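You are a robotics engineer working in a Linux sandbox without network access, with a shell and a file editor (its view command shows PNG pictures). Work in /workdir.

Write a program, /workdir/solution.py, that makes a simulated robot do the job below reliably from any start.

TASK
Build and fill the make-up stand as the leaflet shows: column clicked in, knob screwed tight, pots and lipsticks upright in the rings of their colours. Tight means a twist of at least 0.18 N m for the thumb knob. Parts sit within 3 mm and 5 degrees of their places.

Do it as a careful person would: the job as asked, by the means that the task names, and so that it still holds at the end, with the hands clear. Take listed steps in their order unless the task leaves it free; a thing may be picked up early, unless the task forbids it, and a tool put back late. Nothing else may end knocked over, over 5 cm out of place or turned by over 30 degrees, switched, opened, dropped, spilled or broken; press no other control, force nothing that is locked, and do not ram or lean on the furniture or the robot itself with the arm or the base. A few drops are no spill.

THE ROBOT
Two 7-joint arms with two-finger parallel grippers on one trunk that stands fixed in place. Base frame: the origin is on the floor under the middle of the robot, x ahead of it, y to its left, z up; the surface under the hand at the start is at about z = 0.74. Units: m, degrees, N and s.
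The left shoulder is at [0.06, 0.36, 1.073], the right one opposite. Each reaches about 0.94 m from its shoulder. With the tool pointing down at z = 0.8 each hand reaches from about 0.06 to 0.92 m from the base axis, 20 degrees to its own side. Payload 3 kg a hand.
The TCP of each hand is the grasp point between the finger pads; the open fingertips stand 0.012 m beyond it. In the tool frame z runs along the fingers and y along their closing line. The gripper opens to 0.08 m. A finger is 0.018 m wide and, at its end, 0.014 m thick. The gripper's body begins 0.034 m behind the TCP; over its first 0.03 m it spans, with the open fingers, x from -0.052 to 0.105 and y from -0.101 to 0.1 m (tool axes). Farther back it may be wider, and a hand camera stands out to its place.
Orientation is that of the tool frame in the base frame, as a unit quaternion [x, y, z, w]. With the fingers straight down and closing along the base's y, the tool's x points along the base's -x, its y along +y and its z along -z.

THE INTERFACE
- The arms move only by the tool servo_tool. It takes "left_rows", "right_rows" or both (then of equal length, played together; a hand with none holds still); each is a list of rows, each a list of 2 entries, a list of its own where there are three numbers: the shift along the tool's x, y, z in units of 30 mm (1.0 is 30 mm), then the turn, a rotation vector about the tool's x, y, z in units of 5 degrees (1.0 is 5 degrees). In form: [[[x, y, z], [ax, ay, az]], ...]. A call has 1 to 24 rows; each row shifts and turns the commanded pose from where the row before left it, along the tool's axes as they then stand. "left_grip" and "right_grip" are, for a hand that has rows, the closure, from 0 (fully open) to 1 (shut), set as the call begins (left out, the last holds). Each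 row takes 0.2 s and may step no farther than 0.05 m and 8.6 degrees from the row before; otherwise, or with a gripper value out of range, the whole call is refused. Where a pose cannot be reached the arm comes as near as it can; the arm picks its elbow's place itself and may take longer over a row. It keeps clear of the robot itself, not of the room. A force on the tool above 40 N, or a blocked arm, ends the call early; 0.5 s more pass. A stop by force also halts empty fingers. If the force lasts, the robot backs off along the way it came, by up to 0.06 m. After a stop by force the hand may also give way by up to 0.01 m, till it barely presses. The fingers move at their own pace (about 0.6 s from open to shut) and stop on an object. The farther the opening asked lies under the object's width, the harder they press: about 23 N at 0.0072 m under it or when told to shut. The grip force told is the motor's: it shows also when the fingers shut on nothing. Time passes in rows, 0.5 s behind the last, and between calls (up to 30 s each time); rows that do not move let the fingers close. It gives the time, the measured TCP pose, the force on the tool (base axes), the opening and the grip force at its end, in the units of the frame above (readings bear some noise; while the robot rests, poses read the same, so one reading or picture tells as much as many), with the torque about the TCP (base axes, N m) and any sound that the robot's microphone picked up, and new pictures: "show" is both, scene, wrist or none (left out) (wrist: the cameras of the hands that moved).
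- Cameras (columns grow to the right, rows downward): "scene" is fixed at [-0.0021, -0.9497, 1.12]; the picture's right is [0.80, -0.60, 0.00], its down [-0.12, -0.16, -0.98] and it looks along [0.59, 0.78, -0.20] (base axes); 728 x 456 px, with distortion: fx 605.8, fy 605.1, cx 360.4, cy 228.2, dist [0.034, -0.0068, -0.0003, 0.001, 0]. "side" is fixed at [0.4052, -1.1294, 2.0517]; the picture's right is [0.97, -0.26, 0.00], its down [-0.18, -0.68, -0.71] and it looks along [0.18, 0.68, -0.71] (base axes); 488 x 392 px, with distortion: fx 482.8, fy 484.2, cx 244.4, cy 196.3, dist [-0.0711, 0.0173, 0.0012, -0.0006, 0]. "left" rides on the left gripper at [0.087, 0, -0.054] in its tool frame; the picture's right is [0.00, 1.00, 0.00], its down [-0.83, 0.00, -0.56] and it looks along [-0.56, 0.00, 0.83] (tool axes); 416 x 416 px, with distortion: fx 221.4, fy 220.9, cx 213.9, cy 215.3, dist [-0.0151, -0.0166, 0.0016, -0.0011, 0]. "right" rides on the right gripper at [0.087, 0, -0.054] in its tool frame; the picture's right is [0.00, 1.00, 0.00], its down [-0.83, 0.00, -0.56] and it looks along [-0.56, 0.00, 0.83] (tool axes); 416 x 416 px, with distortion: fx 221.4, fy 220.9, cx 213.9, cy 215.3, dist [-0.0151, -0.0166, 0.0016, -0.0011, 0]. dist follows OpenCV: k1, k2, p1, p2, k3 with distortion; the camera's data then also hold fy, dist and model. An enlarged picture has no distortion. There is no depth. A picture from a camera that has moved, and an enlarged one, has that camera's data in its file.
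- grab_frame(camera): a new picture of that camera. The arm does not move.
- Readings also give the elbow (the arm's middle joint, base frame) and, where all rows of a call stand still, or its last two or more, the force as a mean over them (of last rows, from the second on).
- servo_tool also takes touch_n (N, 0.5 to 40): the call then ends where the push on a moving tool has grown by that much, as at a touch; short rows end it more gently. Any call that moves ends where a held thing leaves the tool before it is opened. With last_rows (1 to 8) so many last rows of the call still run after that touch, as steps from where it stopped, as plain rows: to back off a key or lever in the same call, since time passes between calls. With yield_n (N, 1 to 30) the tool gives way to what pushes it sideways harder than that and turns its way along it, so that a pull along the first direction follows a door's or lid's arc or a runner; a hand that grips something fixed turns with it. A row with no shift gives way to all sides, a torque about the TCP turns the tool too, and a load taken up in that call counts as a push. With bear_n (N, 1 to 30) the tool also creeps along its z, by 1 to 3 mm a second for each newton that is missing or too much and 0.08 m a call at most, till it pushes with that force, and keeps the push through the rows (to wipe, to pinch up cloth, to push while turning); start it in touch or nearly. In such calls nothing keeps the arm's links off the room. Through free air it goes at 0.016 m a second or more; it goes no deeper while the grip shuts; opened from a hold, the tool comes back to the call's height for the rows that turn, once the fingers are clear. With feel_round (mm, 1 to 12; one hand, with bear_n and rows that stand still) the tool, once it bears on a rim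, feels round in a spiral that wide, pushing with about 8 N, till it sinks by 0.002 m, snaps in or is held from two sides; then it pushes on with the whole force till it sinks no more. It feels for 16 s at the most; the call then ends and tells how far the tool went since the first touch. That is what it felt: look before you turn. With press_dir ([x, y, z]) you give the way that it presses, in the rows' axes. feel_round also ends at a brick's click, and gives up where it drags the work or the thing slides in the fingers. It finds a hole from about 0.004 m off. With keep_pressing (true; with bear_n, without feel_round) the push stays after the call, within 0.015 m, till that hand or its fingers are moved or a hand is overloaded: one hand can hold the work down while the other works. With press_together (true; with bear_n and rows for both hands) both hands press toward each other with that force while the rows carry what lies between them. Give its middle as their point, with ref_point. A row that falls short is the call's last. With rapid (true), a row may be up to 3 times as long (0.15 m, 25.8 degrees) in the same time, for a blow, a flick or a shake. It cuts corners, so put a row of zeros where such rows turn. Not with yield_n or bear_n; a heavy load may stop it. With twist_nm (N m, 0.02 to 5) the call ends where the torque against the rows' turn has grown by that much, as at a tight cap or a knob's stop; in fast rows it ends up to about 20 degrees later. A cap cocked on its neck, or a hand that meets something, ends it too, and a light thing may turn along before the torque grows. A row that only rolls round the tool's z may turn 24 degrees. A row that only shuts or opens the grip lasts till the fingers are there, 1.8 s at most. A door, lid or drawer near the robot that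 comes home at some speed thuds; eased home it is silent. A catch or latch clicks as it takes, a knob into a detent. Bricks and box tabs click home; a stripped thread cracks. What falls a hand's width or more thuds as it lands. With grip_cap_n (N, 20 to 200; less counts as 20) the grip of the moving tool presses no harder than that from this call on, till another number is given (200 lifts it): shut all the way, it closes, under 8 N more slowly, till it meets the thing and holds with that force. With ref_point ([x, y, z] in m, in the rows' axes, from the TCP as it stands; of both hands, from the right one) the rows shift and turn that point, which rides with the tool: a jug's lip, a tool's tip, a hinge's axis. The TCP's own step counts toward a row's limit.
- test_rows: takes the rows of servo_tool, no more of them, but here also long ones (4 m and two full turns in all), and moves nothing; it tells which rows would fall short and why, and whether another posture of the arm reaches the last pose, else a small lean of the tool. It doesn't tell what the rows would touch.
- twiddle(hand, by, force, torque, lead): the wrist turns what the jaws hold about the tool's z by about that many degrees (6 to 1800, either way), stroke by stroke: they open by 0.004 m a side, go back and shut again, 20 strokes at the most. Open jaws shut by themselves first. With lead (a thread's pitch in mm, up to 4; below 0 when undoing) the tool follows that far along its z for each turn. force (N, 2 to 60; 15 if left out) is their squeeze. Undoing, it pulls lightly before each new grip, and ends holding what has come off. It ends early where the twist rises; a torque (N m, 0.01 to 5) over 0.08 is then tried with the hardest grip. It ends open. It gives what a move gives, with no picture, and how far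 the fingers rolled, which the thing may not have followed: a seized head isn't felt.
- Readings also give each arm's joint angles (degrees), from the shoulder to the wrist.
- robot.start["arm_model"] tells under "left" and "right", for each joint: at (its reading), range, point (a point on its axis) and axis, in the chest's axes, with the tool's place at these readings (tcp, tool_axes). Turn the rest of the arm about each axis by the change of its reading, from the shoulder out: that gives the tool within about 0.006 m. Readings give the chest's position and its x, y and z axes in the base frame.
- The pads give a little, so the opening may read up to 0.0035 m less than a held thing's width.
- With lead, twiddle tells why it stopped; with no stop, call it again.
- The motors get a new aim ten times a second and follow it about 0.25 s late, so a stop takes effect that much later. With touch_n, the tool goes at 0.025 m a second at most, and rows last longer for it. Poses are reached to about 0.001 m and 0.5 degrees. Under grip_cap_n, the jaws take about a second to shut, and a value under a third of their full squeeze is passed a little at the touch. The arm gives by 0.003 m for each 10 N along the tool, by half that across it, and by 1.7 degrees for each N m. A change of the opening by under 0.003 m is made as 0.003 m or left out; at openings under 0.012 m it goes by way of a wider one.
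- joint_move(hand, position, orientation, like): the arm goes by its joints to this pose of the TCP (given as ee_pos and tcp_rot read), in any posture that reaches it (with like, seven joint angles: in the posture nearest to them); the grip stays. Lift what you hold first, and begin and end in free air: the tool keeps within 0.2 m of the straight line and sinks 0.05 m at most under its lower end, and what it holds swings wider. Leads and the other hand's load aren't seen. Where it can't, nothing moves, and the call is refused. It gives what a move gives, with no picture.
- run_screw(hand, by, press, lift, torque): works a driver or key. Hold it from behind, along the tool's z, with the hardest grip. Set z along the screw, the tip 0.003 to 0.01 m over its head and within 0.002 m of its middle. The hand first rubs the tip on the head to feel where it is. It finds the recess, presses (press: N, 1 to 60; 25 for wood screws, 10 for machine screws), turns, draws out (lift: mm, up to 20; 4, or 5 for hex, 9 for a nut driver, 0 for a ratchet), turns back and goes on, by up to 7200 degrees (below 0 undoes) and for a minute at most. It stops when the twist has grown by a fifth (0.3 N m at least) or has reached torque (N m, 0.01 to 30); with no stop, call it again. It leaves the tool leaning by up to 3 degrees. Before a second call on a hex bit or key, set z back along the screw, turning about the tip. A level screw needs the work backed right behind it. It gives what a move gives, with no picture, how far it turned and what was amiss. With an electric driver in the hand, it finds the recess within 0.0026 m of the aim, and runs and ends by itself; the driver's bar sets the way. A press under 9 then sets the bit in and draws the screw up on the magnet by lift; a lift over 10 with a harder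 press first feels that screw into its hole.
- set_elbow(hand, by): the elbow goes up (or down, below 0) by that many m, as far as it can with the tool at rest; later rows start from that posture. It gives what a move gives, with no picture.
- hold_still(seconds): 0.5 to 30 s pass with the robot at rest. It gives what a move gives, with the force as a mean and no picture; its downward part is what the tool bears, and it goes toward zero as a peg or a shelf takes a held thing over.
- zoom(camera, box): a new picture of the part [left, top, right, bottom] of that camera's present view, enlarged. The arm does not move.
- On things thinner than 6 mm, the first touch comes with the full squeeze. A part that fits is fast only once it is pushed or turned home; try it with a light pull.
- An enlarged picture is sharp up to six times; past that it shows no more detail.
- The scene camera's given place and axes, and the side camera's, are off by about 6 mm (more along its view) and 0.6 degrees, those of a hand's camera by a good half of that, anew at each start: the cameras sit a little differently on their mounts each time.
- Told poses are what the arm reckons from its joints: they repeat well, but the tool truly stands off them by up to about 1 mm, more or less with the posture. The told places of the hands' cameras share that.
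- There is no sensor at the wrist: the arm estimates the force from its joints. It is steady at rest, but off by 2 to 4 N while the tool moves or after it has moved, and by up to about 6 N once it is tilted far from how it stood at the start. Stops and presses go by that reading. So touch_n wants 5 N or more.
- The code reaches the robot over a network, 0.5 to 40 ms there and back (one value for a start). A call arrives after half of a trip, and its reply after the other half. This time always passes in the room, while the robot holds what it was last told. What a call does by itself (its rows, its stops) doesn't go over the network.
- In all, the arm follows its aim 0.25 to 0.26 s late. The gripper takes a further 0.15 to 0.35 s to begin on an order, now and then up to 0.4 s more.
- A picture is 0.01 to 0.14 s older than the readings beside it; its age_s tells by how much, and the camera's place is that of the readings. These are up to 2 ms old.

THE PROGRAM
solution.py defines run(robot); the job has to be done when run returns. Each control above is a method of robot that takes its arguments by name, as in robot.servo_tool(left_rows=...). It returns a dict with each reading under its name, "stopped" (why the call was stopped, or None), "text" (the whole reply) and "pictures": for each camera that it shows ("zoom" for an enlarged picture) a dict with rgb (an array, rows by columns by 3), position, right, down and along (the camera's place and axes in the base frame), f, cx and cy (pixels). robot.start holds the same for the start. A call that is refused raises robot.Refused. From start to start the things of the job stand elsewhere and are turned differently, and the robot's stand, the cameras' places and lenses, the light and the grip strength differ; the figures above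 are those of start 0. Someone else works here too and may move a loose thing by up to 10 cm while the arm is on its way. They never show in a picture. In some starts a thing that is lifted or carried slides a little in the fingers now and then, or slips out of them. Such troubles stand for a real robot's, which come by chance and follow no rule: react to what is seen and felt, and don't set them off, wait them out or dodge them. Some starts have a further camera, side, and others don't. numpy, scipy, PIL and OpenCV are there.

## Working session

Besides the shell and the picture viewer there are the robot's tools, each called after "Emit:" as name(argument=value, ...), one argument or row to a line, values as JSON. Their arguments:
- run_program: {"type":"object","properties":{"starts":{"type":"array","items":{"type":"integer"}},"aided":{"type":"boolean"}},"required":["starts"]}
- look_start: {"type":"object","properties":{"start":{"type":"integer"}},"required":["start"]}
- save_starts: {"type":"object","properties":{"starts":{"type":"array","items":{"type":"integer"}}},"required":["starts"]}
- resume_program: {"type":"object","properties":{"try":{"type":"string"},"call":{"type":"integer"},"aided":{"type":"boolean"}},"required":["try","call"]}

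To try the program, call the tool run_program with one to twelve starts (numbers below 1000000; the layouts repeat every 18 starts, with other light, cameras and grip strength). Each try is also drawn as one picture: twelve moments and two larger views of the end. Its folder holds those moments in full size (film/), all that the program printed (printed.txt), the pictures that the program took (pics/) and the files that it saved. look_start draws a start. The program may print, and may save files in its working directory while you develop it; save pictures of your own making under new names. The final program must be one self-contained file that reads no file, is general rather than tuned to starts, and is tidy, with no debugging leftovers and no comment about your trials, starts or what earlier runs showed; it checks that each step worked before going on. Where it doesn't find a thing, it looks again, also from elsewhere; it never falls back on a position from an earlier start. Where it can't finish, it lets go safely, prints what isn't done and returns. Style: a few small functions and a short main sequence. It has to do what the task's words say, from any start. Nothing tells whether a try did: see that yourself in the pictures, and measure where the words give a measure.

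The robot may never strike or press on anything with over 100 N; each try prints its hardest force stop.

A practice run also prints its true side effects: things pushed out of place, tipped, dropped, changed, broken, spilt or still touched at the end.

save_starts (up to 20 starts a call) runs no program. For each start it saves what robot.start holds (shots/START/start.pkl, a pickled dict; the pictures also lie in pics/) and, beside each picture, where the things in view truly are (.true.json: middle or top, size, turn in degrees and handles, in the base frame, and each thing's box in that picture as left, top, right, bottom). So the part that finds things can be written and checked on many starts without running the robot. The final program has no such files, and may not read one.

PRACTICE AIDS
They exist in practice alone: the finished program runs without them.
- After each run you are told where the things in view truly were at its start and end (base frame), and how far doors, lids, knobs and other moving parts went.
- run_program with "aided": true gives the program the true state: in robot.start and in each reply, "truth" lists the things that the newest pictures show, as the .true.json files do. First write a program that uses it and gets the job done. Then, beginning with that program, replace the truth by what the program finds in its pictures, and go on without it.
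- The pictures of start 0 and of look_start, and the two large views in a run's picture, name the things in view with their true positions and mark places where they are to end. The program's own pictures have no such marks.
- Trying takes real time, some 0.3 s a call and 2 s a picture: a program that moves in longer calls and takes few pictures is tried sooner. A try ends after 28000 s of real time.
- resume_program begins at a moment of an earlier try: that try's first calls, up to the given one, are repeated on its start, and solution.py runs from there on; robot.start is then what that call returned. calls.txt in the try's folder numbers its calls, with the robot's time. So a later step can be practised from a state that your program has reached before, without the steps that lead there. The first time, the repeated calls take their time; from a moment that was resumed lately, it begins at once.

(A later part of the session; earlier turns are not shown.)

```bash
cd /workdir && ls && cat build.sh && cat src/a_geometry.py src/b_parts.py
```

```text
__pycache__
all4.sh
build.sh
c1.py
c2.py
devlib.py
dv.py
fc.npy
geo.py
m1.npy
m1.py
m10.py
m2.py
m3.py
m4.py
m5.py
m6.py
m7.py
m8.py
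m9.py
mont.py
mounts.pkl
ortho.py
pics
runs
shots
sol.py
solution.py
src
start0
t1.py
t2.py
t3.py
t4.py
t5.py
truth.py
v
#!/bin/sh
cd /workdir && cat src/*.py > sol.py
"""Builds and fills the make-up stand: column, pots, dividers, deck, knob, lipsticks.

Every part is a set of coloured convex solids. The same solids serve to find the part in
the hand cameras' pictures, to measure its pose by its outline, and to keep the hand clear.
Lengths are in metres, except in the part drawings, which are in millimetres.
"""
from dataclasses import dataclass, field, replace
from functools import cache
from itertools import product

import cv2
import numpy as np
from numpy.linalg import inv, norm
from scipy.spatial import ConvexHull
from scipy.spatial.transform import Rotation

MM = 0.001
TABLE, TRAY = 0.740, 0.747


class Trouble(Exception):
    """A step did not work; the scene has to be looked at again."""


# ---------------------------------------------------------------- geometry

def pose(at=(0, 0, 0), yaw=0, pitch=0, roll=0):
    T = np.eye(4)
    T[:3, :3] = Rotation.from_euler('ZYX', [yaw, pitch, roll], degrees=True).as_matrix()
    T[:3, 3] = at
    return T


def apply(T, points):
    return points @ T[:3, :3].T + T[:3, 3]


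def raised(T, by):
    return pose((0, 0, by)) @ T


def heading(v):
    return np.degrees(np.arctan2(v[..., 1], v[..., 0]))


def polar(radius, angle, z=0):
    return np.array([radius * np.cos(np.radians(angle)), radius * np.sin(np.radians(angle)), z])


def turn_of(T):
    return Rotation.from_matrix(T[:3, :3]).as_rotvec(degrees=True)


def box(xs, ys, zs):
    return np.array(list(product(xs, ys, zs))) * MM


def lathe(*profile, at=(0, 0, 0), sides=40):
    return np.array([polar(r, a * 360 / sides, z) + at for r, z in profile for a in range(sides)]) * MM


def slab(x, y, bevel, *heights):
    return np.vstack([box((-x + dx, x - dx), (-y + dy, y - dy), heights)
                      for dx, dy in ((bevel, 0), (0, bevel))])


class Solid:
    """A convex shape of one colour. Flat and hollow ones hide nothing."""

    def __init__(self, corners, colour=None, hides=True):
        self.corners, self.colour, self.planes = corners, colour, None
        if hides:
            self.planes = np.unique(ConvexHull(corners).equations.round(6), axis=0)

    def depth_outside(self, points):
        return (points @ self.planes[:, :3].T + self.planes[:, 3]).max(-1)

    def blocks(self, eye, points):
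        """Which of the lines of sight from the eye to the points pass through the solid."""
        start = self.planes[:, :3] @ eye + self.planes[:, 3] + 0.2 * MM
        slope = (points - eye) @ self.planes[:, :3].T + 1e-12
        enter = np.where(slope < 0, -start / slope, 0).max(1)
        leave = np.where(slope > 0, -start / slope, 1).min(1)
        return enter < np.minimum(leave, 0.995)


# ---------------------------------------------------------------- the parts

@dataclass(eq=False)
class Kind:
    name: str
    solids: list
    symmetry: int                                  # turns about z that look alike; 0 if round
    rests: list = field(default_factory=list)      # poses in which it can stand or lie at z = 0
    core: list = field(default_factory=list)       # (points, colour): where it shows that colour
    halo: list = field(default_factory=list)       # (points, colour): where that colour has ended
    grips: list = field(default_factory=list)      # (tool pose in the part, width, cost)
    twins: list = field(default_factory=list)      # other poses with nearly the same outline

    def turns(self):
        count = self.symmetry or 24
        return [pose(yaw=360 * k / count) for k in range(count)]


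@dataclass(eq=False)
class Thing:
    kind: Kind
    pose: np.ndarray

    def corners(self):
        return apply(self.pose, np.vstack([s.corners for s in self.kind.solids]))


def grip(z, width, cost, pitch=0, back=0, spin=0, x=0, skew=0, roll=0):
    """A hold at height z on a part. With a positive pitch the hand leans away from its camera."""
    across = Rotation.from_rotvec([skew, 0, 0], degrees=True).as_matrix()
    T = pose(np.array([x, 0, z]) * MM, spin)
    T[:3, :3] = T[:3, :3] @ across
    return T @ pose(pitch=180 + pitch) @ pose(roll=roll) @ pose((0, 0, -back * MM)), width * MM, cost


def can(name, colour, radius, height, solids, holds):
    """A round part. holds: (depth under its top, how far out at the fingertips, cost)."""
    halo = [np.array([polar(radius + 6, a + turn, z) for turn in (-25, 25) for z in (0, height)]) * MM
            for a in (0, 90, 180, 270)]
    core = lathe((radius - 3, 3), (radius - 3, height / 2), (radius - 3, height - 1), sides=6)
    grips = [grip(height - depth, 2 * radius, cost + abs(pitch) / 15, pitch, back)
             for depth, back, cost in holds for pitch in (0, 15, -15, 30, -30, 38, 45, -45)]
    return Kind(name, solids, 0, [pose()], [(core, colour)], [(h, colour) for h in halo], grips)


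def ring_marks(rings, radius, z):
    return [(lathe((radius, z), at=at, sides=8), colour) for at, colour in rings]


def lying(half_length, height):
    return pose((-half_length * MM, 0, height * MM), pitch=90)


def flipped(height):
    return pose((0, 0, height * MM), roll=180)


BASE_RADIUS, BASE_FLOOR, RIM_TOP = 95.5, 19, 19
COLUMN_TOP, STUD_TOP, DECK_FLOOR, HUB_TOP = 86, 126, 6, 30
POT_RINGS = [(polar(57, 45 + 90 * k), ('pink', 'green')[k % 2]) for k in range(4)]
STICK_RINGS = [(polar(49, 60 * k), ('red', 'purple', 'orange')[k % 3]) for k in range(6)]

BASE = Kind('base', [Solid(lathe((25, 0), (25, 7), at=at), colour, False) for at, colour in POT_RINGS]
            + [Solid(box((-12.4, 12.4), (-7.4, 7.4), [0]), 'dark', False),
               Solid(lathe((BASE_RADIUS, RIM_TOP), sides=96), 'white', False),
               Solid(lathe((BASE_RADIUS, -BASE_FLOOR), (BASE_RADIUS, 0)))],
            2, [pose((0, 0, BASE_FLOOR * MM))], ring_marks(POT_RINGS, 23.5, 3) + [(lathe((94, 16), sides=16), 'white')],
            ring_marks(POT_RINGS, 34, 3) + [(lathe((110, RIM_TOP), sides=16), 'white')])

COLUMN = Kind('column', [Solid(slab(17, 17, 2, 0, COLUMN_TOP), 'white'),
                         Solid(slab(12, 7, 0, -10, 0), 'white'),
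                         Solid(slab(11, 6, 0, COLUMN_TOP, 93), 'white'),
                         Solid(lathe((3.8, 93), (3.8, STUD_TOP - 1), (3, STUD_TOP), sides=16), 'brass')],
              2, [lying(43, 17), pose((0, 0, 12 * MM))],
              [(box((-11, 11), (-11, 11), heights), 'white') for heights in ((6, 30), (56, 80))],
              [(apply(pose(yaw=a), box([23], (-17, 17), (10, 43, 76))), 'white') for a in (0, 90, 180, 270)]
              + [(box((-17, 17), (-17, 17), [z]), 'white') for z in (-12, 98)],
              [grip(78, 34, 0, -50, spin=spin) for spin in (0, 90)],
              [pose(yaw=90), flipped(COLUMN_TOP), flipped(COLUMN_TOP) @ pose(yaw=90)])

DIVIDER = Kind('divider', [Solid(slab(40, 2, 0, 0, 70), 'wood')], 2, [pose()],
               [(box((-35, 35), [0], (8, 16)), 'wood'), (box((-30, -10, 10, 30), [0], (20, 45, 68)), 'wood'),
                (box((-30, -15, 0, 15, 30), [0], [72]), 'edge'), (box((-30, -15, 0, 15, 30), [0], [8]), 'edge')]
               + [(box([x], [0], (15, 30, 45, 60)), 'edge') for x in (-40, 40)],
               [(box((-47, 47), [0], (0, 5)), 'wood')],
               [grip(63, 4, abs(x) / 10 + abs(pitch) / 15, pitch, x=x) for x in (0, 15, -15) for pitch in (0, 15, -15)])

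DECK = Kind('deck', [Solid(lathe((13.5, DECK_FLOOR), (13.5, 22), at=at), colour) for at, colour in STICK_RINGS]
            + [Solid(lathe((68, 0), (68, DECK_FLOOR))), Solid(lathe((16, DECK_FLOOR), (16, HUB_TOP))),
               Solid(lathe((68, DECK_FLOOR), sides=96), 'white', False),
               Solid(lathe((16, HUB_TOP)), 'white', False), Solid(lathe((4.5, HUB_TOP)), 'dark', False)],
            2, [pose()], ring_marks(STICK_RINGS, 12, 20), ring_marks(STICK_RINGS, 22, 20),
            [grip(24, 32, pitch / 10, pitch, spin=spin) for spin in range(0, 180, 15) for pitch in (0, 10, 20)])

KNOB = can('knob', 'brass', 15, 34, [Solid(lathe((10.5, 0), (10.5, 16)), 'brass'),
                                     Solid(lathe((15.2, 16), (15.2, 30), (12, 34)), 'brass')], [(8, 0, 0)])

POTS = {colour: can(colour + ' pot', colour, 21, 36, [Solid(lathe((20.2, 0), (21, 0.8), (21, 35.2), (20.2, 36)), colour)],
                    [(7, 0, 0), (6, 5, 1), (6, 9, 3)]) for colour in ('pink', 'green')}

STICKS = {colour: can(colour + ' lipstick', colour, 10, 72,
                      [Solid(lathe((9.2, 0), (10, 0.8), (10, 70.5), (8.5, 72)), colour)], [(12, 0, 0), (7, 3, 1)])
          for colour in ('red', 'purple', 'orange')}
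```

```bash
cd /workdir && cat src/c_vision.py src/d_hand.py
```

```text
# ---------------------------------------------------------------- seeing

ANY = (-999, 999)
COLOURS = {                                        # ranges of hue, saturation and brightness
    'green': ((85, 170), (0.30, 2), (0.08, 9)), 'pink': ((322, 368), (0.22, 0.66), (0.2, 9)),
    'red': ((345, 372), (0.68, 2), (0.1, 9)), 'orange': ((13, 30), (0.74, 2), (0.15, 9)),
    'purple': ((262, 335), (0.35, 2), (0.04, 0.7)), 'brass': ((34, 75), (0.70, 2), (0.06, 9)),
    'wood': ((25, 46), (0.33, 0.74), (0.2, 9)), 'tray': ((80, 190), (0.09, 0.4), (0.1, 0.6)),
    'white': (ANY, (-1, 0.27), (0.52, 9)), 'dark': (ANY, ANY, (-1, 0.42)), 'black': (ANY, ANY, (-1, 0.22))}


def sample(image, uv):
    uv = uv.astype(np.float32)
    return cv2.remap(image, uv[..., 0], uv[..., 1], cv2.INTER_LINEAR, borderMode=cv2.BORDER_REPLICATE)


class View:
    """An undistorted picture with its camera's pose and the things known to stand in the way."""

    def __init__(self, picture, camera, gain, screens=()):
        self.rgb = cv2.GaussianBlur(picture['rgb'] * np.float32(gain / 255), (0, 0), 0.6)
        self.hsv = cv2.split(cv2.cvtColor(self.rgb, cv2.COLOR_RGB2HSV))
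        self.f, self.middle = picture['f'], np.array([picture['cx'], picture['cy']])
        self.camera, self.screens, self.maps = camera, list(screens), {}

    def colour(self, name):
        """How well each pixel suits a colour, from 0 to 1."""
        if name == 'edge' and name not in self.maps:
            change = cv2.morphologyEx(self.rgb, cv2.MORPH_GRADIENT, np.ones((5, 5))).max(2)
            self.maps[name] = np.clip(change / (self.hsv[2] + 0.2) * 5 - 0.4, 0, 1)
        if name not in self.maps:
            mid = np.mean(COLOURS[name][0])
            values = (self.hsv[0] - mid + 180) % 360 - 180 + mid, self.hsv[1], self.hsv[2]
            self.maps[name] = np.prod([np.clip(np.minimum(v - low, high - v) / soft + 0.5, 0, 1) for v, (low, high), soft
                                       in zip(values, COLOURS[name], (5, 0.1, 0.1))], axis=0, dtype=np.float32)
        return self.maps[name]

    def balance(self):
        """The gains that make the white things neutral and give the table its usual brightness."""
        bright = np.median(self.hsv[2][self.colour('wood') > 0.5])
        white = np.median(self.rgb[(self.hsv[1] < 0.27) & (self.hsv[2] > bright)], axis=0)
        gains = (white[0] / white) ** 0.7
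        return gains * 0.64 / bright if np.isfinite(gains).all() else 1.0

    def project(self, points):
        local = apply(inv(self.camera), points)
        depth = np.maximum(local[..., 2], 1e-3)
        return local[..., :2] / depth[..., None] * self.f + self.middle, depth

    def shows(self, uv):
        return ((uv > 3) & (uv < np.array(self.rgb.shape[1::-1]) - 4)).all(-1)

    def outline(self, thing, solid, others):
        """Visible points of a solid's outline, with their outward normals in the picture."""
        corners = apply(thing.pose, solid.corners)
        uv = self.project(corners)[0]
        if len(corners) == 2:
            a, b = np.array([0]), np.array([1])
        else:
            a = cv2.convexHull(uv.astype(np.float32), returnPoints=False)[:, 0]
            b = np.roll(a, -1)
        sides = uv[b] - uv[a]
        length = norm(sides, axis=1) + 1e-9
        ends = np.cumsum(length)
        along = np.arange(1, ends[-1], max(3, ends[-1] / 150))
        k = np.searchsorted(ends, along)
        share = ((ends[k] - along) / length[k])[:, None]
        points = corners[a[k]] * share + corners[b[k]] * (1 - share)
        seen = self.shows(self.project(points)[0])
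        for other in [thing, *others, *self.screens] if seen.any() else []:
            back = inv(other.pose)
            eye, local = apply(back, self.camera[:3, 3]), apply(back, points)
            for s in other.kind.solids:
                if s.planes is not None and not (s is solid and other is thing):
                    seen &= ~s.blocks(eye, local)
        return points[seen], (sides[k][:, ::-1] * [1, -1] / length[k, None])[seen]

    def edges(self, uv, normals, colour, reach):
        """Pixels along each normal to the edge at which the colour ends, and that edge's strength."""
        steps = np.arange(-reach - 2, reach + 2.1, 0.5)
        line = uv[:, None] + steps[:, None] * normals[:, None]
        across = (normals[:, ::-1] * [1, -1])[:, None]
        rgb, own = (sum(sample(image, line + k * across) for k in (-1, 0, 1)) / 3
                    for image in (self.rgb, self.colour(colour)))
        change = norm(rgb[:, 6:-2] - rgb[:, 2:-6], axis=2) / (norm(rgb[:, 4:-4], axis=2) + 0.2)
        inner, outer = own[:, :-8], own[:, 8:]
        gate = 0.04 + 0.16 * inner + 0.8 * np.maximum(inner - outer, 0)
        strength = np.minimum(change, 0.3 + 0.1 * change) * gate
        rows, best = np.arange(len(uv)), strength.argmax(1)
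        window = np.clip(best[:, None] + np.arange(-2, 3), 1, change.shape[1] - 2)
        peak = window[rows, change[rows[:, None], window].argmax(1)]
        before, top, after = (change[rows, peak + k] for k in (-1, 0, 1))
        fine = np.clip(0.5 * (before - after) / np.minimum(before - 2 * top + after, -1e-6), -1, 1)
        return steps[peak + 4] + 0.5 * fine, strength[rows, best]


def fit(thing, views, shift, turn, others=(), search=6 * MM, frame=None):
    """Moves a thing's pose until its outline lies on the edges in the views.

    shift (mm) and turn (degrees) say how far it may be off along and about the frame's axes.
    Returns the share of the visible outline that then has an edge.
    """
    frame = pose(thing.corners().mean(0)) if frame is None else frame
    spread = np.r_[np.broadcast_to(shift, 3) * MM, np.radians(np.broadcast_to(turn, 3))]
    others = [o for o in others if o is not thing and norm(o.pose[:2, 3] - frame[:2, 3]) < 0.15]
    prior, moved, match = np.diag(1 / np.maximum(spread, 1e-7) ** 2), np.zeros(6), 0.0
    for scale in (1, 1, 1, 0.5, 0.5, 0.25, 0.25, 0.1, 0.1, 0.1):
        H, g, hits = prior.copy(), -prior @ moved, []
        for view, solid in product(views, [s for s in thing.kind.solids if s.colour]):
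            points, normals = view.outline(thing, solid, others)
            if not len(points):
                continue
            uv, depth = view.project(points)
            pixel = depth.mean() / view.f
            reach = np.ceil(max(search * scale / pixel, 2.5))
            offset, strength = view.edges(uv, normals, solid.colour, reach)
            slope = np.c_[normals * view.f, -((uv - view.middle) * normals).sum(1)] / depth[:, None]
            slope = slope @ view.camera[:3, :3].T @ frame[:3, :3]
            J = np.c_[slope, np.cross(apply(inv(frame), points), slope)]
            noise = max(reach / 4, 0.6)
            weight = np.clip(strength / 0.1, 0, 1) / (noise ** 2 + offset ** 2) / (4 + (0.3 * MM / pixel) ** 2)
            H += J.T @ (J * weight[:, None])
            g += J.T @ (weight * offset)
            hits.append(np.clip(strength / 0.05, 0, 1) * (abs(offset) < max(1.8, 0.5 * MM / pixel)))
        if not hits:
            return 0.0
        step = np.linalg.solve(H, g)
        moved += step
        thing.pose = frame @ pose(step[:3], *np.degrees(step[:2:-1])) @ inv(frame) @ thing.pose
        match = np.concatenate(hits).mean()
    return match


def identify(thing, views, others, search=6 * MM):
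    """Fits a resting thing, also in the poses that look much the same, and keeps the best."""
    turn = (0, 0, 6 if thing.kind.symmetry or abs(thing.pose[2, 2]) < 0.5 else 0)
    trials = [Thing(thing.kind, thing.pose @ twin) for twin in [pose()] + thing.kind.twins
              if twin[2, 2] > 0 or abs(thing.pose[2, 2]) < 0.5]
    matches = [fit(trial, views, (4, 4, 3), turn, others, search) for trial in trials]
    thing.pose = trials[np.argmax(matches)].pose
    return max(matches)


class Survey:
    """The table seen from above, merged from several views into maps of colour at any height."""
    CELL, PAD = 2 * MM, 60
    GRID = np.stack(np.meshgrid(np.arange(0.46, 1.08, CELL), np.arange(-0.58, 0.82, CELL), indexing='ij'), -1)

    def __init__(self, views):
        self.views, self.layers, self.open = views, {}, []
        for view in views:
            mask = np.zeros(view.rgb.shape[:2], np.float32)
            mask[2:-2, 2:-2] = 1
            for screen in view.screens:
                for solid in screen.kind.solids:
                    uv = view.project(apply(screen.pose, solid.corners))[0]
                    cv2.fillConvexPoly(mask, cv2.convexHull(uv.astype(np.int32)), 0)
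            self.open.append(mask)
        self.table = self.patches('wood', TABLE, 0.01)[0]

    def layer(self, colour, z):
        """For each cell, how well the views agree that this colour is there at this height."""
        key = colour, round(z / (3 * MM))
        if key not in self.layers:
            cells = np.array([[0, self.CELL, self.GRID[0, 0, 0]], [self.CELL, 0, self.GRID[0, 0, 1]],
                              [0, 0, key[1] * 3 * MM], [0, 0, 1]])
            total, count = 0, 0.2
            for view, mask in zip(self.views, self.open):
                K = np.array([[view.f, 0, view.middle[0]], [0, view.f, view.middle[1]], [0, 0, 1]])
                warped = cv2.warpPerspective(np.dstack([view.colour(colour) * mask, mask]), K @ inv(view.camera)[:3] @ cells,
                                             self.GRID.shape[1::-1], flags=cv2.INTER_LINEAR | cv2.WARP_INVERSE_MAP)
                total, count = total + warped[..., 0], count + warped[..., 1]
            self.layers[key] = np.pad(total / count, self.PAD)
        return self.layers[key]

    def average(self, T, points, colour):
        rows, columns = self.GRID.shape[:2]
        total = np.zeros((rows, columns), np.float32)
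        for x, y, z in apply(T, points):
            i, j = self.PAD + round(x / self.CELL), self.PAD + round(y / self.CELL)
            total += self.layer(colour, z)[i:i + rows, j:j + columns]
        return total / len(points)

    def score(self, kind, T):
        core = np.prod([self.average(T, *marks) + 0.02 for marks in kind.core], axis=0) ** (1 / len(kind.core))
        return core * (1 - np.max([self.average(T, *marks) for marks in kind.halo], axis=0)) * self.table

    def patches(self, colour, z, least):
        """The filled outlines of all wide patches of a colour, largest first."""
        mask = (self.average(pose((0, 0, z)), np.zeros((1, 3)), colour) > 0.5).astype(np.uint8)
        mask = cv2.morphologyEx(mask, cv2.MORPH_OPEN, np.ones((4, 4)))
        found = cv2.findContours(mask, cv2.RETR_EXTERNAL, cv2.CHAIN_APPROX_SIMPLE)[0]
        found = sorted((c for c in found if cv2.contourArea(c) * self.CELL ** 2 > least), key=cv2.contourArea)
        return [cv2.fillConvexPoly(mask * 0, cv2.convexHull(c), 1) for c in found[::-1]]

    def guesses(self, kind, count):
        """The likeliest poses of a kind of part, for each way that it can rest."""
        found = []
        for rest in kind.rests:
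            span = 180 if kind.symmetry or abs(rest[2, 2]) < 0.5 else 1
            poses = [pose((0, 0, (TABLE + TRAY) / 2), yaw) @ rest for yaw in np.arange(0, span, 10)]
            scores = np.array([self.score(kind, T) for T in poses])
            best = scores.max(0)
            for _ in range(count):
                i, j = np.unravel_index(best.argmax(), best.shape)
                found.append((best[i, j], pose((*self.GRID[i, j], 0)) @ poses[scores[:, i, j].argmax()]))
                best[norm(self.GRID - self.GRID[i, j], axis=-1) < 0.025] = -1
        return sorted(found, key=lambda guess: -guess[0])


# ---------------------------------------------------------------- the hands

DOWN = pose(pitch=180)
MOUNT = pose((0.087, 0, -0.0535), pitch=-34.2) @ pose(yaw=90)
OPEN, TRAVEL, WRIST_REACH = 0.08, 1.0, 0.7165


def hand_boxes(width):
    """The hand's bulk as ranges of x, y and z in mm. Each box has a twin at negative y."""
    y = width / MM / 2
    return np.array([[(-9, 9), (y, y + 14), (-8, 12)], [(-10, 10), (y + 6, y + 21), (-16, -8)],
                     [(-11, 11), (y + 6, y + 27), (-35, -16)], [(-21, 21), (0, 102), (-104, -35)],
                     [(-52, -21), (0, 18), (-82, -39)], [(70, 105), (0, 14), (-82, -45)],
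                     [(21, 70), (0, 6), (-104, -74)], [(-48, 48), (0, 80), (-260, -104)]])


def pad_edges(width):
    edges = np.array([[(8.5, 10.3, 7.5), (8.5, 10.3, -4.7)], [(7.5, 8.85, -5.7), (-7.5, 8.85, -5.7)],
                      [(7.5, 3.8, 11), (7.5, 8.8, 11)], [(-8.5, 7.8, -5.7), (-8.5, 2.8, -5.7)]]) * MM
    edges[..., 1] += width / 2
    return Kind('pads', [Solid(e, 'black', False) for e in [*edges, *(edges * [1, -1, 1])[:, ::-1]]], 0)


def unit(v):
    return v / (norm(v, axis=-1, keepdims=True) + 1e-12)


def wrapped(angle, middle=0):
    return (angle - middle + 180) % 360 - 180 + middle


def steps_between(start, end, step, turn):
    """Poses along the straight line and the shortest turn."""
    rotation, shift = turn_of(inv(start) @ end), end[:3, 3] - start[:3, 3]
    count = int(max(norm(shift) / step, norm(rotation) / turn)) + 1
    poses = []
    for share in np.arange(1, count + 1) / count:
        T = pose(start[:3, 3] + share * shift)
        T[:3, :3] = start[:3, :3] @ Rotation.from_rotvec(share * rotation, degrees=True).as_matrix()
        poses.append(T)
    return poses


class Hand:
    def __init__(self, robot, side):
        self.robot, self.side, self.sign = robot, side, 1 if side == 'left' else -1
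        self.shoulder = np.array([0.06, 0.36 * self.sign, 1.073])
        self.mount, self.gain, self.sounds = MOUNT, 1.0, ''
        self.read(robot.start)

    def read(self, reply):
        self.pose = pose(reply[self.side + '_ee_pos'])
        self.pose[:3, :3] = Rotation.from_quat(reply[self.side + '_tcp_rot']).as_matrix()
        self.width, self.roll = reply[self.side + '_grip_width'], reply[self.side + '_joint angles'][6]
        self.force = np.array(reply[self.side + '_force'])
        return reply

    def posture(self, tools):
        """For tool poses, with the elbow up: shoulder to wrist distance, wrist bend, last joint's angle."""
        x, z = tools[..., :3, 0], tools[..., :3, 2]
        flange = tools[..., :3, 3] - 0.207 * z - self.shoulder
        forearm = flange * [1, 1, 0]
        for _ in range(4):
            offset = unit(forearm - (forearm * z).sum(-1, keepdims=True) * z)
            wrist = flange - 0.088 * offset
            reach = norm(wrist, axis=-1)
            slope = (np.arcsin(wrist[..., 2] / reach) - np.radians(12.1)
                     - np.arccos(np.minimum((reach ** 2 + 0.0476) / (0.7856 * reach), 1)))[..., None]
            forearm = unit(wrist * [1, 1, 0]) * np.cos(slope) + np.sin(slope) * [0, 0, 1]
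        roll = np.degrees(np.arctan2((np.cross(offset, x) * z).sum(-1), -(offset * x).sum(-1)))
        return reach, np.degrees(np.arccos((forearm * z).sum(-1).clip(-1, 1))), wrapped(self.sign * roll, -45)

    def strain(self, tools):
        """How awkward tool poses are for this arm; infinite where it can't take them."""
        reach, bend, roll = self.posture(tools)
        cost = (np.maximum(reach - 0.69, 0) / 0.01) ** 2 + np.maximum(abs(roll + 45) - 120, 0) / 20
        return np.where((reach < WRIST_REACH) & (bend > 10) & (abs(roll + 45) < 155), cost, np.inf)

    def within_reach(self, tool):
        while self.posture(tool)[0] > WRIST_REACH:
            tool = pose(2 * MM * unit((self.shoulder - tool[:3, 3]) * [1, 1, 0])) @ tool
        return tool

    def rows(self, poses):
        steps = [inv(a) @ b for a, b in zip([self.pose] + poses, poses)]
        return [[(T[:3, 3] / 0.03).tolist(), (turn_of(T) / 5).tolist()] for T in steps]

    def follow(self, poses, **options):
        """Plays a list of close poses. Returns why it stopped early, or None."""
        rows = self.rows(poses)
        for k in range(0, len(rows), 24):
            reply = self.read(self.robot.servo_tool(**{self.side + '_rows': rows[k:k + 24]}, **options))
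            self.sounds += reply['text']
            if reply['stopped']:
                return reply['stopped']
        return None

    def move(self, goal, step=0.02, **options):
        return self.follow(steps_between(self.pose, goal, step, 5), **options)

    def set_width(self, width):
        self.follow([self.pose] * 3, **{self.side + '_grip': float(np.clip(1 - width / OPEN, 0, 1))})

    def route(self, goal, height):
        """Up, across with the fingers pointing down and the last joint inside its range, and down."""
        ends = []
        for T, roll in ((self.pose, self.roll), (goal, self.posture(goal)[2])):
            high = raised(T, max(height - T[2, 3], 0))
            quaternion = Rotation.from_matrix((T @ DOWN)[:3, :3]).as_quat()
            bearing = heading(T[:3, 3] - self.shoulder)
            twist = wrapped(2 * np.degrees(np.arctan2(*quaternion[2:])) - bearing, self.sign * roll)
            ends.append((high, bearing + self.sign * np.clip(self.sign * twist, -195, 105)))
        (first, yaw0), (last, yaw1) = ends
        across = [pose(first[:3, 3] * (1 - s) + last[:3, 3] * s, yaw0 * (1 - s) + yaw1 * s) @ DOWN
                  for s in np.linspace(0, 1, 2 + int(abs(yaw1 - yaw0) / 80))]
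        return [self.within_reach(T) for T in (first, *across, last)] + [goal]

    def travel(self, goal, height=TRAVEL):
        corners = [self.pose] + self.route(goal, height)
        stopped = self.follow([T for a, b in zip(corners, corners[1:]) if norm(a - b) > 0.002
                               for T in steps_between(a, b, 0.035, 8)] + [goal])
        if stopped or norm(self.pose[:3, 3] - goal[:3, 3]) > 0.015:
            raise Trouble(f'the {self.side} hand did not get there: {stopped}')

    def park(self):
        rest = pose((0.45, 0.5 * self.sign, 1.08)) @ DOWN
        if norm(self.pose - rest) > 0.05:
            self.travel(rest)

    def zoom(self, points=None):
        """A picture that frames the points, or a wide one."""
        frame = [28, 0, 388, 360]
        if points is not None:
            local = apply(inv(self.pose @ self.mount), points)
            uv = (local[:, :2] / np.maximum(local[:, 2:], 0.02) * 221 + 211).clip(0, 416)
            half = np.clip(np.ptp(uv, axis=0).max() / 2 * 1.12 + 12, 35, 208)
            middle = ((uv.min(0) + uv.max(0)) / 2).clip(half, 416 - half)
            frame = [*(middle - half).tolist(), *(middle + half).tolist()]
        return self.robot.zoom(camera=self.side, box=frame)['pictures']['zoom']

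    def look(self, points=None):
        bulk = [Solid(box(x, np.array(y) * side, z)) for x, y, z in hand_boxes(self.width)[:3] for side in (1, -1)]
        bulk.append(Solid(box((-21, 21), (-102, 102), (-50, -35))))
        return View(self.zoom(points), self.pose @ self.mount, self.gain, [Thing(Kind('hand', bulk, 0), self.pose)])

    def calibrate(self):
        """Finds how the camera truly sits on the hand, from the finger pads in its picture."""
        pads = Thing(pad_edges(self.width), pose())
        views = [View(self.zoom(apply(self.pose, box((-12, 12), (34 * side, 58 * side), (-10, 14)))), MOUNT, 1.0)
                 for side in (1, -1)]
        fit(pads, views, 4, 0.05, search=7 * MM)
        if fit(pads, views, 4, 0.5, search=1 * MM, frame=MOUNT) > 0.7:
            self.mount = inv(pads.pose) @ MOUNT

    def survey(self):
        views = []
        for x, y in ((0.66, 0.06), (0.72, 0.25), (0.68, 0.44)):
            self.travel(pose((x, y * self.sign + 0.06, 1.05)) @ DOWN)
            if not views:
                self.gain = self.gain * self.look().balance()
            views.append(self.look())
        self.park()
        return views
```

```bash
cd /workdir && cat src/e_scene.py solution.py dv.py t4.py all4.sh
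```

```text
# ---------------------------------------------------------------- the scene and the planning of holds

MARGIN = 6 * MM                                    # between each open finger and the part


@cache
def surface(kind):
    """Points all over a part, close enough that no piece of the hand slips between them."""
    points = []
    for solid in kind.solids:
        points.append(solid.corners[::1 + len(solid.corners) // 100])
        if solid.planes is not None:
            low, high = solid.corners.min(0), solid.corners.max(0)
            grid = np.array(list(product(*(np.linspace(a, b, int((b - a) / (8 * MM)) + 2) for a, b in zip(low, high)))))
            points.append(grid[abs(solid.depth_outside(grid) + 3 * MM) < 3.1 * MM])
    return np.vstack(points)


def overlaps(thing, others):
    """Whether a thing would take up room that another one fills."""
    for other in others:
        points = apply(inv(other.pose) @ thing.pose, surface(thing.kind))
        depth = np.min([s.depth_outside(points) for s in other.kind.solids if s.planes is not None], axis=0)
        if (depth < 2 * MM).mean() > 0.06:
            return True
    return False


def clearance(tools, width, cloud):
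    """For each tool pose, the hand's least distance from the table and a cloud of points."""
    boxes = (hand_boxes(width) * MM).astype(np.float32)
    middles, halves = boxes.mean(2), np.ptp(boxes, axis=2) / 2
    up = tools[:, 2, :3]
    lowest = tools[:, 2, 3, None] + np.c_[up[:, 0], -abs(up[:, 1]), up[:, 2]] @ middles.T - abs(up) @ halves.T
    gaps = lowest.min(1) - TABLE + 1 * MM
    for k in np.flatnonzero(gaps > 0):
        local = (cloud - tools[k, :3, 3].astype(np.float32)) @ tools[k, :3, :3].astype(np.float32)
        local[:, 1] = abs(local[:, 1])
        local = local[(local[:, 2] < 0.025) & (local[:, 1] < 0.115) & (abs(local[:, 0] - 0.026) < 0.092)]
        if len(local):
            gaps[k] = min(gaps[k], norm(np.maximum(abs(local[:, None] - middles) - halves, 0), axis=2).min())
    return gaps


def best_tool(hand, places, hold, width, cloud):
    """The cost of a hold on a part at the best of several poses, and that pose."""
    tools = places @ hold
    costs = hand.strain(tools)
    usable = np.isfinite(costs)
    if usable.any():
        gaps = clearance(tools[usable], width + 2 * MARGIN, cloud)
        costs[usable] += np.where(gaps > 2.5 * MM, (np.maximum(12 * MM - gaps, 0) / (4 * MM)) ** 2, np.inf)
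    return costs.min(), places[costs.argmin()]


@dataclass
class Plan:
    cost: float
    hand: Hand
    hold: np.ndarray                               # the tool's pose in the part
    width: float
    start: np.ndarray                              # the part's pose before and after
    end: np.ndarray


class Scene:
    """What is where: the loose parts, the parts of the stand, the trays and the leaflet."""

    def __init__(self):
        self.loose, self.built = [], []
        self.fixed, self.free = np.zeros((0, 3)), None

    def things(self, but=None):
        return [t for t in self.built + self.loose if t is not but]

    def cloud(self, but=None, near=None):
        points = np.vstack([self.fixed] + [apply(t.pose, surface(t.kind)) for t in self.things(but)])
        if near is not None:
            points = points[norm(points[:, :2] - near[:2, 3], axis=1) < 0.25]
        return points.astype(np.float32)

    def find(self, survey, kind, count):
        """Adds up to so many loose parts of a kind that the survey shows."""
        found = []
        for score, T in survey.guesses(kind, 3 * count + 1):
            thing = Thing(kind, T)
            if score > 0.1 and not overlaps(thing, self.things()):
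                found.append((identify(thing, survey.views, self.things()) * score ** 0.5, thing))
        self.dbg = sorted([round(q, 2) for q, _ in found])[::-1]
        for quality, thing in sorted(found, key=lambda pair: -pair[0]):
            if quality > 0.15 and count and not overlaps(thing, self.things()):
                self.loose.append(thing)
                count -= 1

    def map_ground(self, survey):
        """Takes the trays and the leaflet as obstacles, and the rest of the table as free room."""
        heights = np.zeros(survey.table.shape, np.float32)
        for tray in survey.patches('tray', TRAY, 0.004):
            heights = np.maximum(heights, (tray - cv2.erode(tray, np.ones((7, 7)))) * 0.006 + tray * (TRAY - TABLE))
        for board in survey.patches('white', TABLE, 0.005):
            cells = survey.GRID[board > 0]
            if cells[:, 0].max() > 1.04 and cells[:, 0].min() > 0.85:
                heights = np.maximum(heights, cv2.distanceTransform(board, cv2.DIST_L2, 3) * survey.CELL * 2)
        coarse = heights[::4, ::4]
        self.fixed = np.c_[survey.GRID[::4, ::4][coarse > 0], coarse[coarse > 0] + TABLE]
        self.free = (survey.table > 0) & (heights == 0)

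    def room(self, but):
        """For each cell of the table, how far it is to the nearest thing or edge."""
        free = self.free.astype(np.uint8)
        for thing in self.things(but):
            cells = (thing.corners()[:, :2] - Survey.GRID[0, 0]) / Survey.CELL
            cv2.fillConvexPoly(free, cv2.convexHull(cells[:, ::-1].astype(np.int32)), 0)
        return cv2.distanceTransform(free, cv2.DIST_L2, 5) * Survey.CELL

    def pickups(self, hands, thing, grips):
        """The ways in which a hand can take a thing, cheapest first."""
        cloud, places = self.cloud(thing, thing.pose), thing.pose @ np.array(thing.kind.turns())
        plans = []
        for hand, (hold, width, extra) in product(hands, grips):
            cost, start = best_tool(hand, places, hold, width, cloud)
            if np.isfinite(cost):
                plans.append(Plan(cost + extra, hand, hold, width, start, None))
        return sorted(plans, key=lambda plan: plan.cost)

    def complete(self, pickups, thing, goal):
        """The cheapest of the pickups with which the thing can also be put at the goal, or None."""
        cloud, places = self.cloud(thing, goal), goal @ np.array(thing.kind.turns())
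        best = None
        for plan in pickups:
            if best and plan.cost > best.cost:
                break
            cost, end = best_tool(plan.hand, places, plan.hold, plan.width, cloud)
            if cost + plan.cost < (best.cost if best else np.inf):
                best = replace(plan, cost=cost + plan.cost, end=end)
        return best


import sys,pickle; sys.path.insert(0,'/workdir')
from sol import *
def run(robot):
    H=[Hand(robot,'left'),Hand(robot,'right')]
    for h in H: h.calibrate()
    H[1].park()
    vs=H[0].survey()+H[1].survey()
    for v in vs: v.maps={}
    pickle.dump((vs,[(h.mount,h.gain) for h in H]),open('views.pkl','wb'))
# dev helpers for sol.py
import numpy as np, cv2, pickle, truth, time
from PIL import Image
import sol
from sol import *
np.set_printoptions(suppress=True,linewidth=200,precision=2)
def overlay(v,things,sc=1,others=()):
    im=cv2.resize((v.rgb.clip(0,1)*255).astype('u1'),None,fx=sc,fy=sc,interpolation=cv2.INTER_CUBIC)
    for t in things:
        for s in t.kind.solids:
            if not s.colour: continue
            P,n=v.outline(t,s,[o for o in list(things)+list(others) if o is not t])
            for u in (v.project(P)[0]+.5)*sc-.5: cv2.circle(im,tuple(np.round(u*16).astype(int).tolist()),8,(0,255,255),-1,cv2.LINE_AA,4)
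    return im
def sheet(ims,cols,f='v/a.png'):
    ims=list(ims)+[ims[0]*0]*(-len(ims)%cols)
    Image.fromarray(np.vstack([np.hstack(ims[i:i+cols]) for i in range(0,len(ims),cols)])).save(f)
def told(p):
    T=np.eye(4); u,_,vt=np.linalg.svd(np.array([p['right'],p['down'],p['along']]).T); T[:3,:3]=u@vt; T[:3,3]=p['position']; return T
def T_true(s): return list({(t['name'],tuple(np.round(t['centre'],3))):t for t in truth.things(s)}.values())
class FakeRobot:
    start=pickle.load(open('/workdir/shots/0/start.pkl','rb'))
COUNTS=[(BASE,1),(DECK,1),(COLUMN,1),(KNOB,1),(DIVIDER,4)]+[(k,2) for k in [*POTS.values(),*STICKS.values()]]
def detect(vs):
    S=Survey(vs); sc=Scene()
    sc.log=[]
    for k,n in COUNTS: sc.find(S,k,n); sc.log.append((k.name[:3],sc.dbg[n-1:n+1]))
    sc.map_ground(S); return S,sc
def errs(sc,s):
    TT=T_true(s%18); out=[]
    for t in sc.loose:
        c=[np.array(x['centre'])-t.corners().min(0)/2-t.corners().max(0)/2 for x in TT if all(w in x['name'] for w in t.kind.name.split())]
        if c: out.append(min(c,key=norm)*-1000)
    return np.array(out)
def topmap(S,sc):
    im=np.dstack([S.layer(c,TABLE)[60:-60,60:-60]*120 for c in('wood','tray','white')]).astype('u1').copy()
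    for p in sc.cloud():
        i,j=((p[:2]-S.GRID[0,0])/S.CELL).astype(int)
        if 0<=i<im.shape[0] and 0<=j<im.shape[1]: im[i,j]=(255,255,int(np.clip((p[2]-.74)*3000,0,255)))
    return im[::-1,::-1]

def oldviews(s):
    from ortho import logof
    vs=[]
    for h in('left','right'):
        L=[p for p in logof(s) if p['hand']==h]; H=Hand(FakeRobot,h); q=[p for p in L if p['tag']=='finger']; H.width=q[0]['w']; q=iter(q)
        H.zoom=lambda points=None: next(q); H.calibrate()
        for k,p in enumerate([p for p in L if p['tag']=='survey'][:2][::-1]):
            H.pose=pose(p['p']); H.pose[:3,:3]=p['R']; H.zoom=lambda points=None:p
            if k==0: H.gain=H.look().balance()
            vs.append(H.look())
    return vs
KINDS={k.name:k for k,n in COUNTS}
def save(sc,f): pickle.dump(([(t.kind.name,t.pose) for t in sc.loose],sc.fixed,sc.free),open(f,'wb'))
def loadscene(s):
    sc=Scene(); L,sc.fixed,sc.free=pickle.load(open(f'/workdir/v/scene{s}.pkl','rb')); sc.loose=[Thing(KINDS[n],T) for n,T in L]; return sc
from dv import *
import sys
for s in map(int,sys.argv[1:]):
    t0=time.time(); S,sc=detect(oldviews(s)); E=errs(sc,s); save(sc,f'v/scene{s}.pkl')
    c=[t for t in sc.loose if t.kind is COLUMN]
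    c='%.0f yaw %.0f roll %.0f'%(1000*norm(apply(c[0].pose,np.array([0,0,.043]))[:2]-[.06,.36]),heading(c[0].pose[:3,2]),c[0].pose[2,0]) if c else None
    print(s,'%.0fs'%(time.time()-t0),len(sc.loose),'max',abs(E).max(0).round(),c,' '.join(n+str([float(x) for x in q]).replace(' ','').replace('0.','.') for n,q in sc.log[:5]),'min',min(q[0] for n,q in sc.log[5:] if q),'false',max([q[1] for n,q in sc.log[5:] if len(q)>1]+[0]))
    Image.fromarray(topmap(S,sc)).save(f'v/top{s}.png')
export OMP_NUM_THREADS=1; python3 $1 0 1 2 3 4 5 6 7 8 > v/o1.txt 2>&1 & python3 $1 9 10 11 12 13 14 15 16 17 > v/o2.txt 2>&1; wait; cat v/o1.txt v/o2.txt
```

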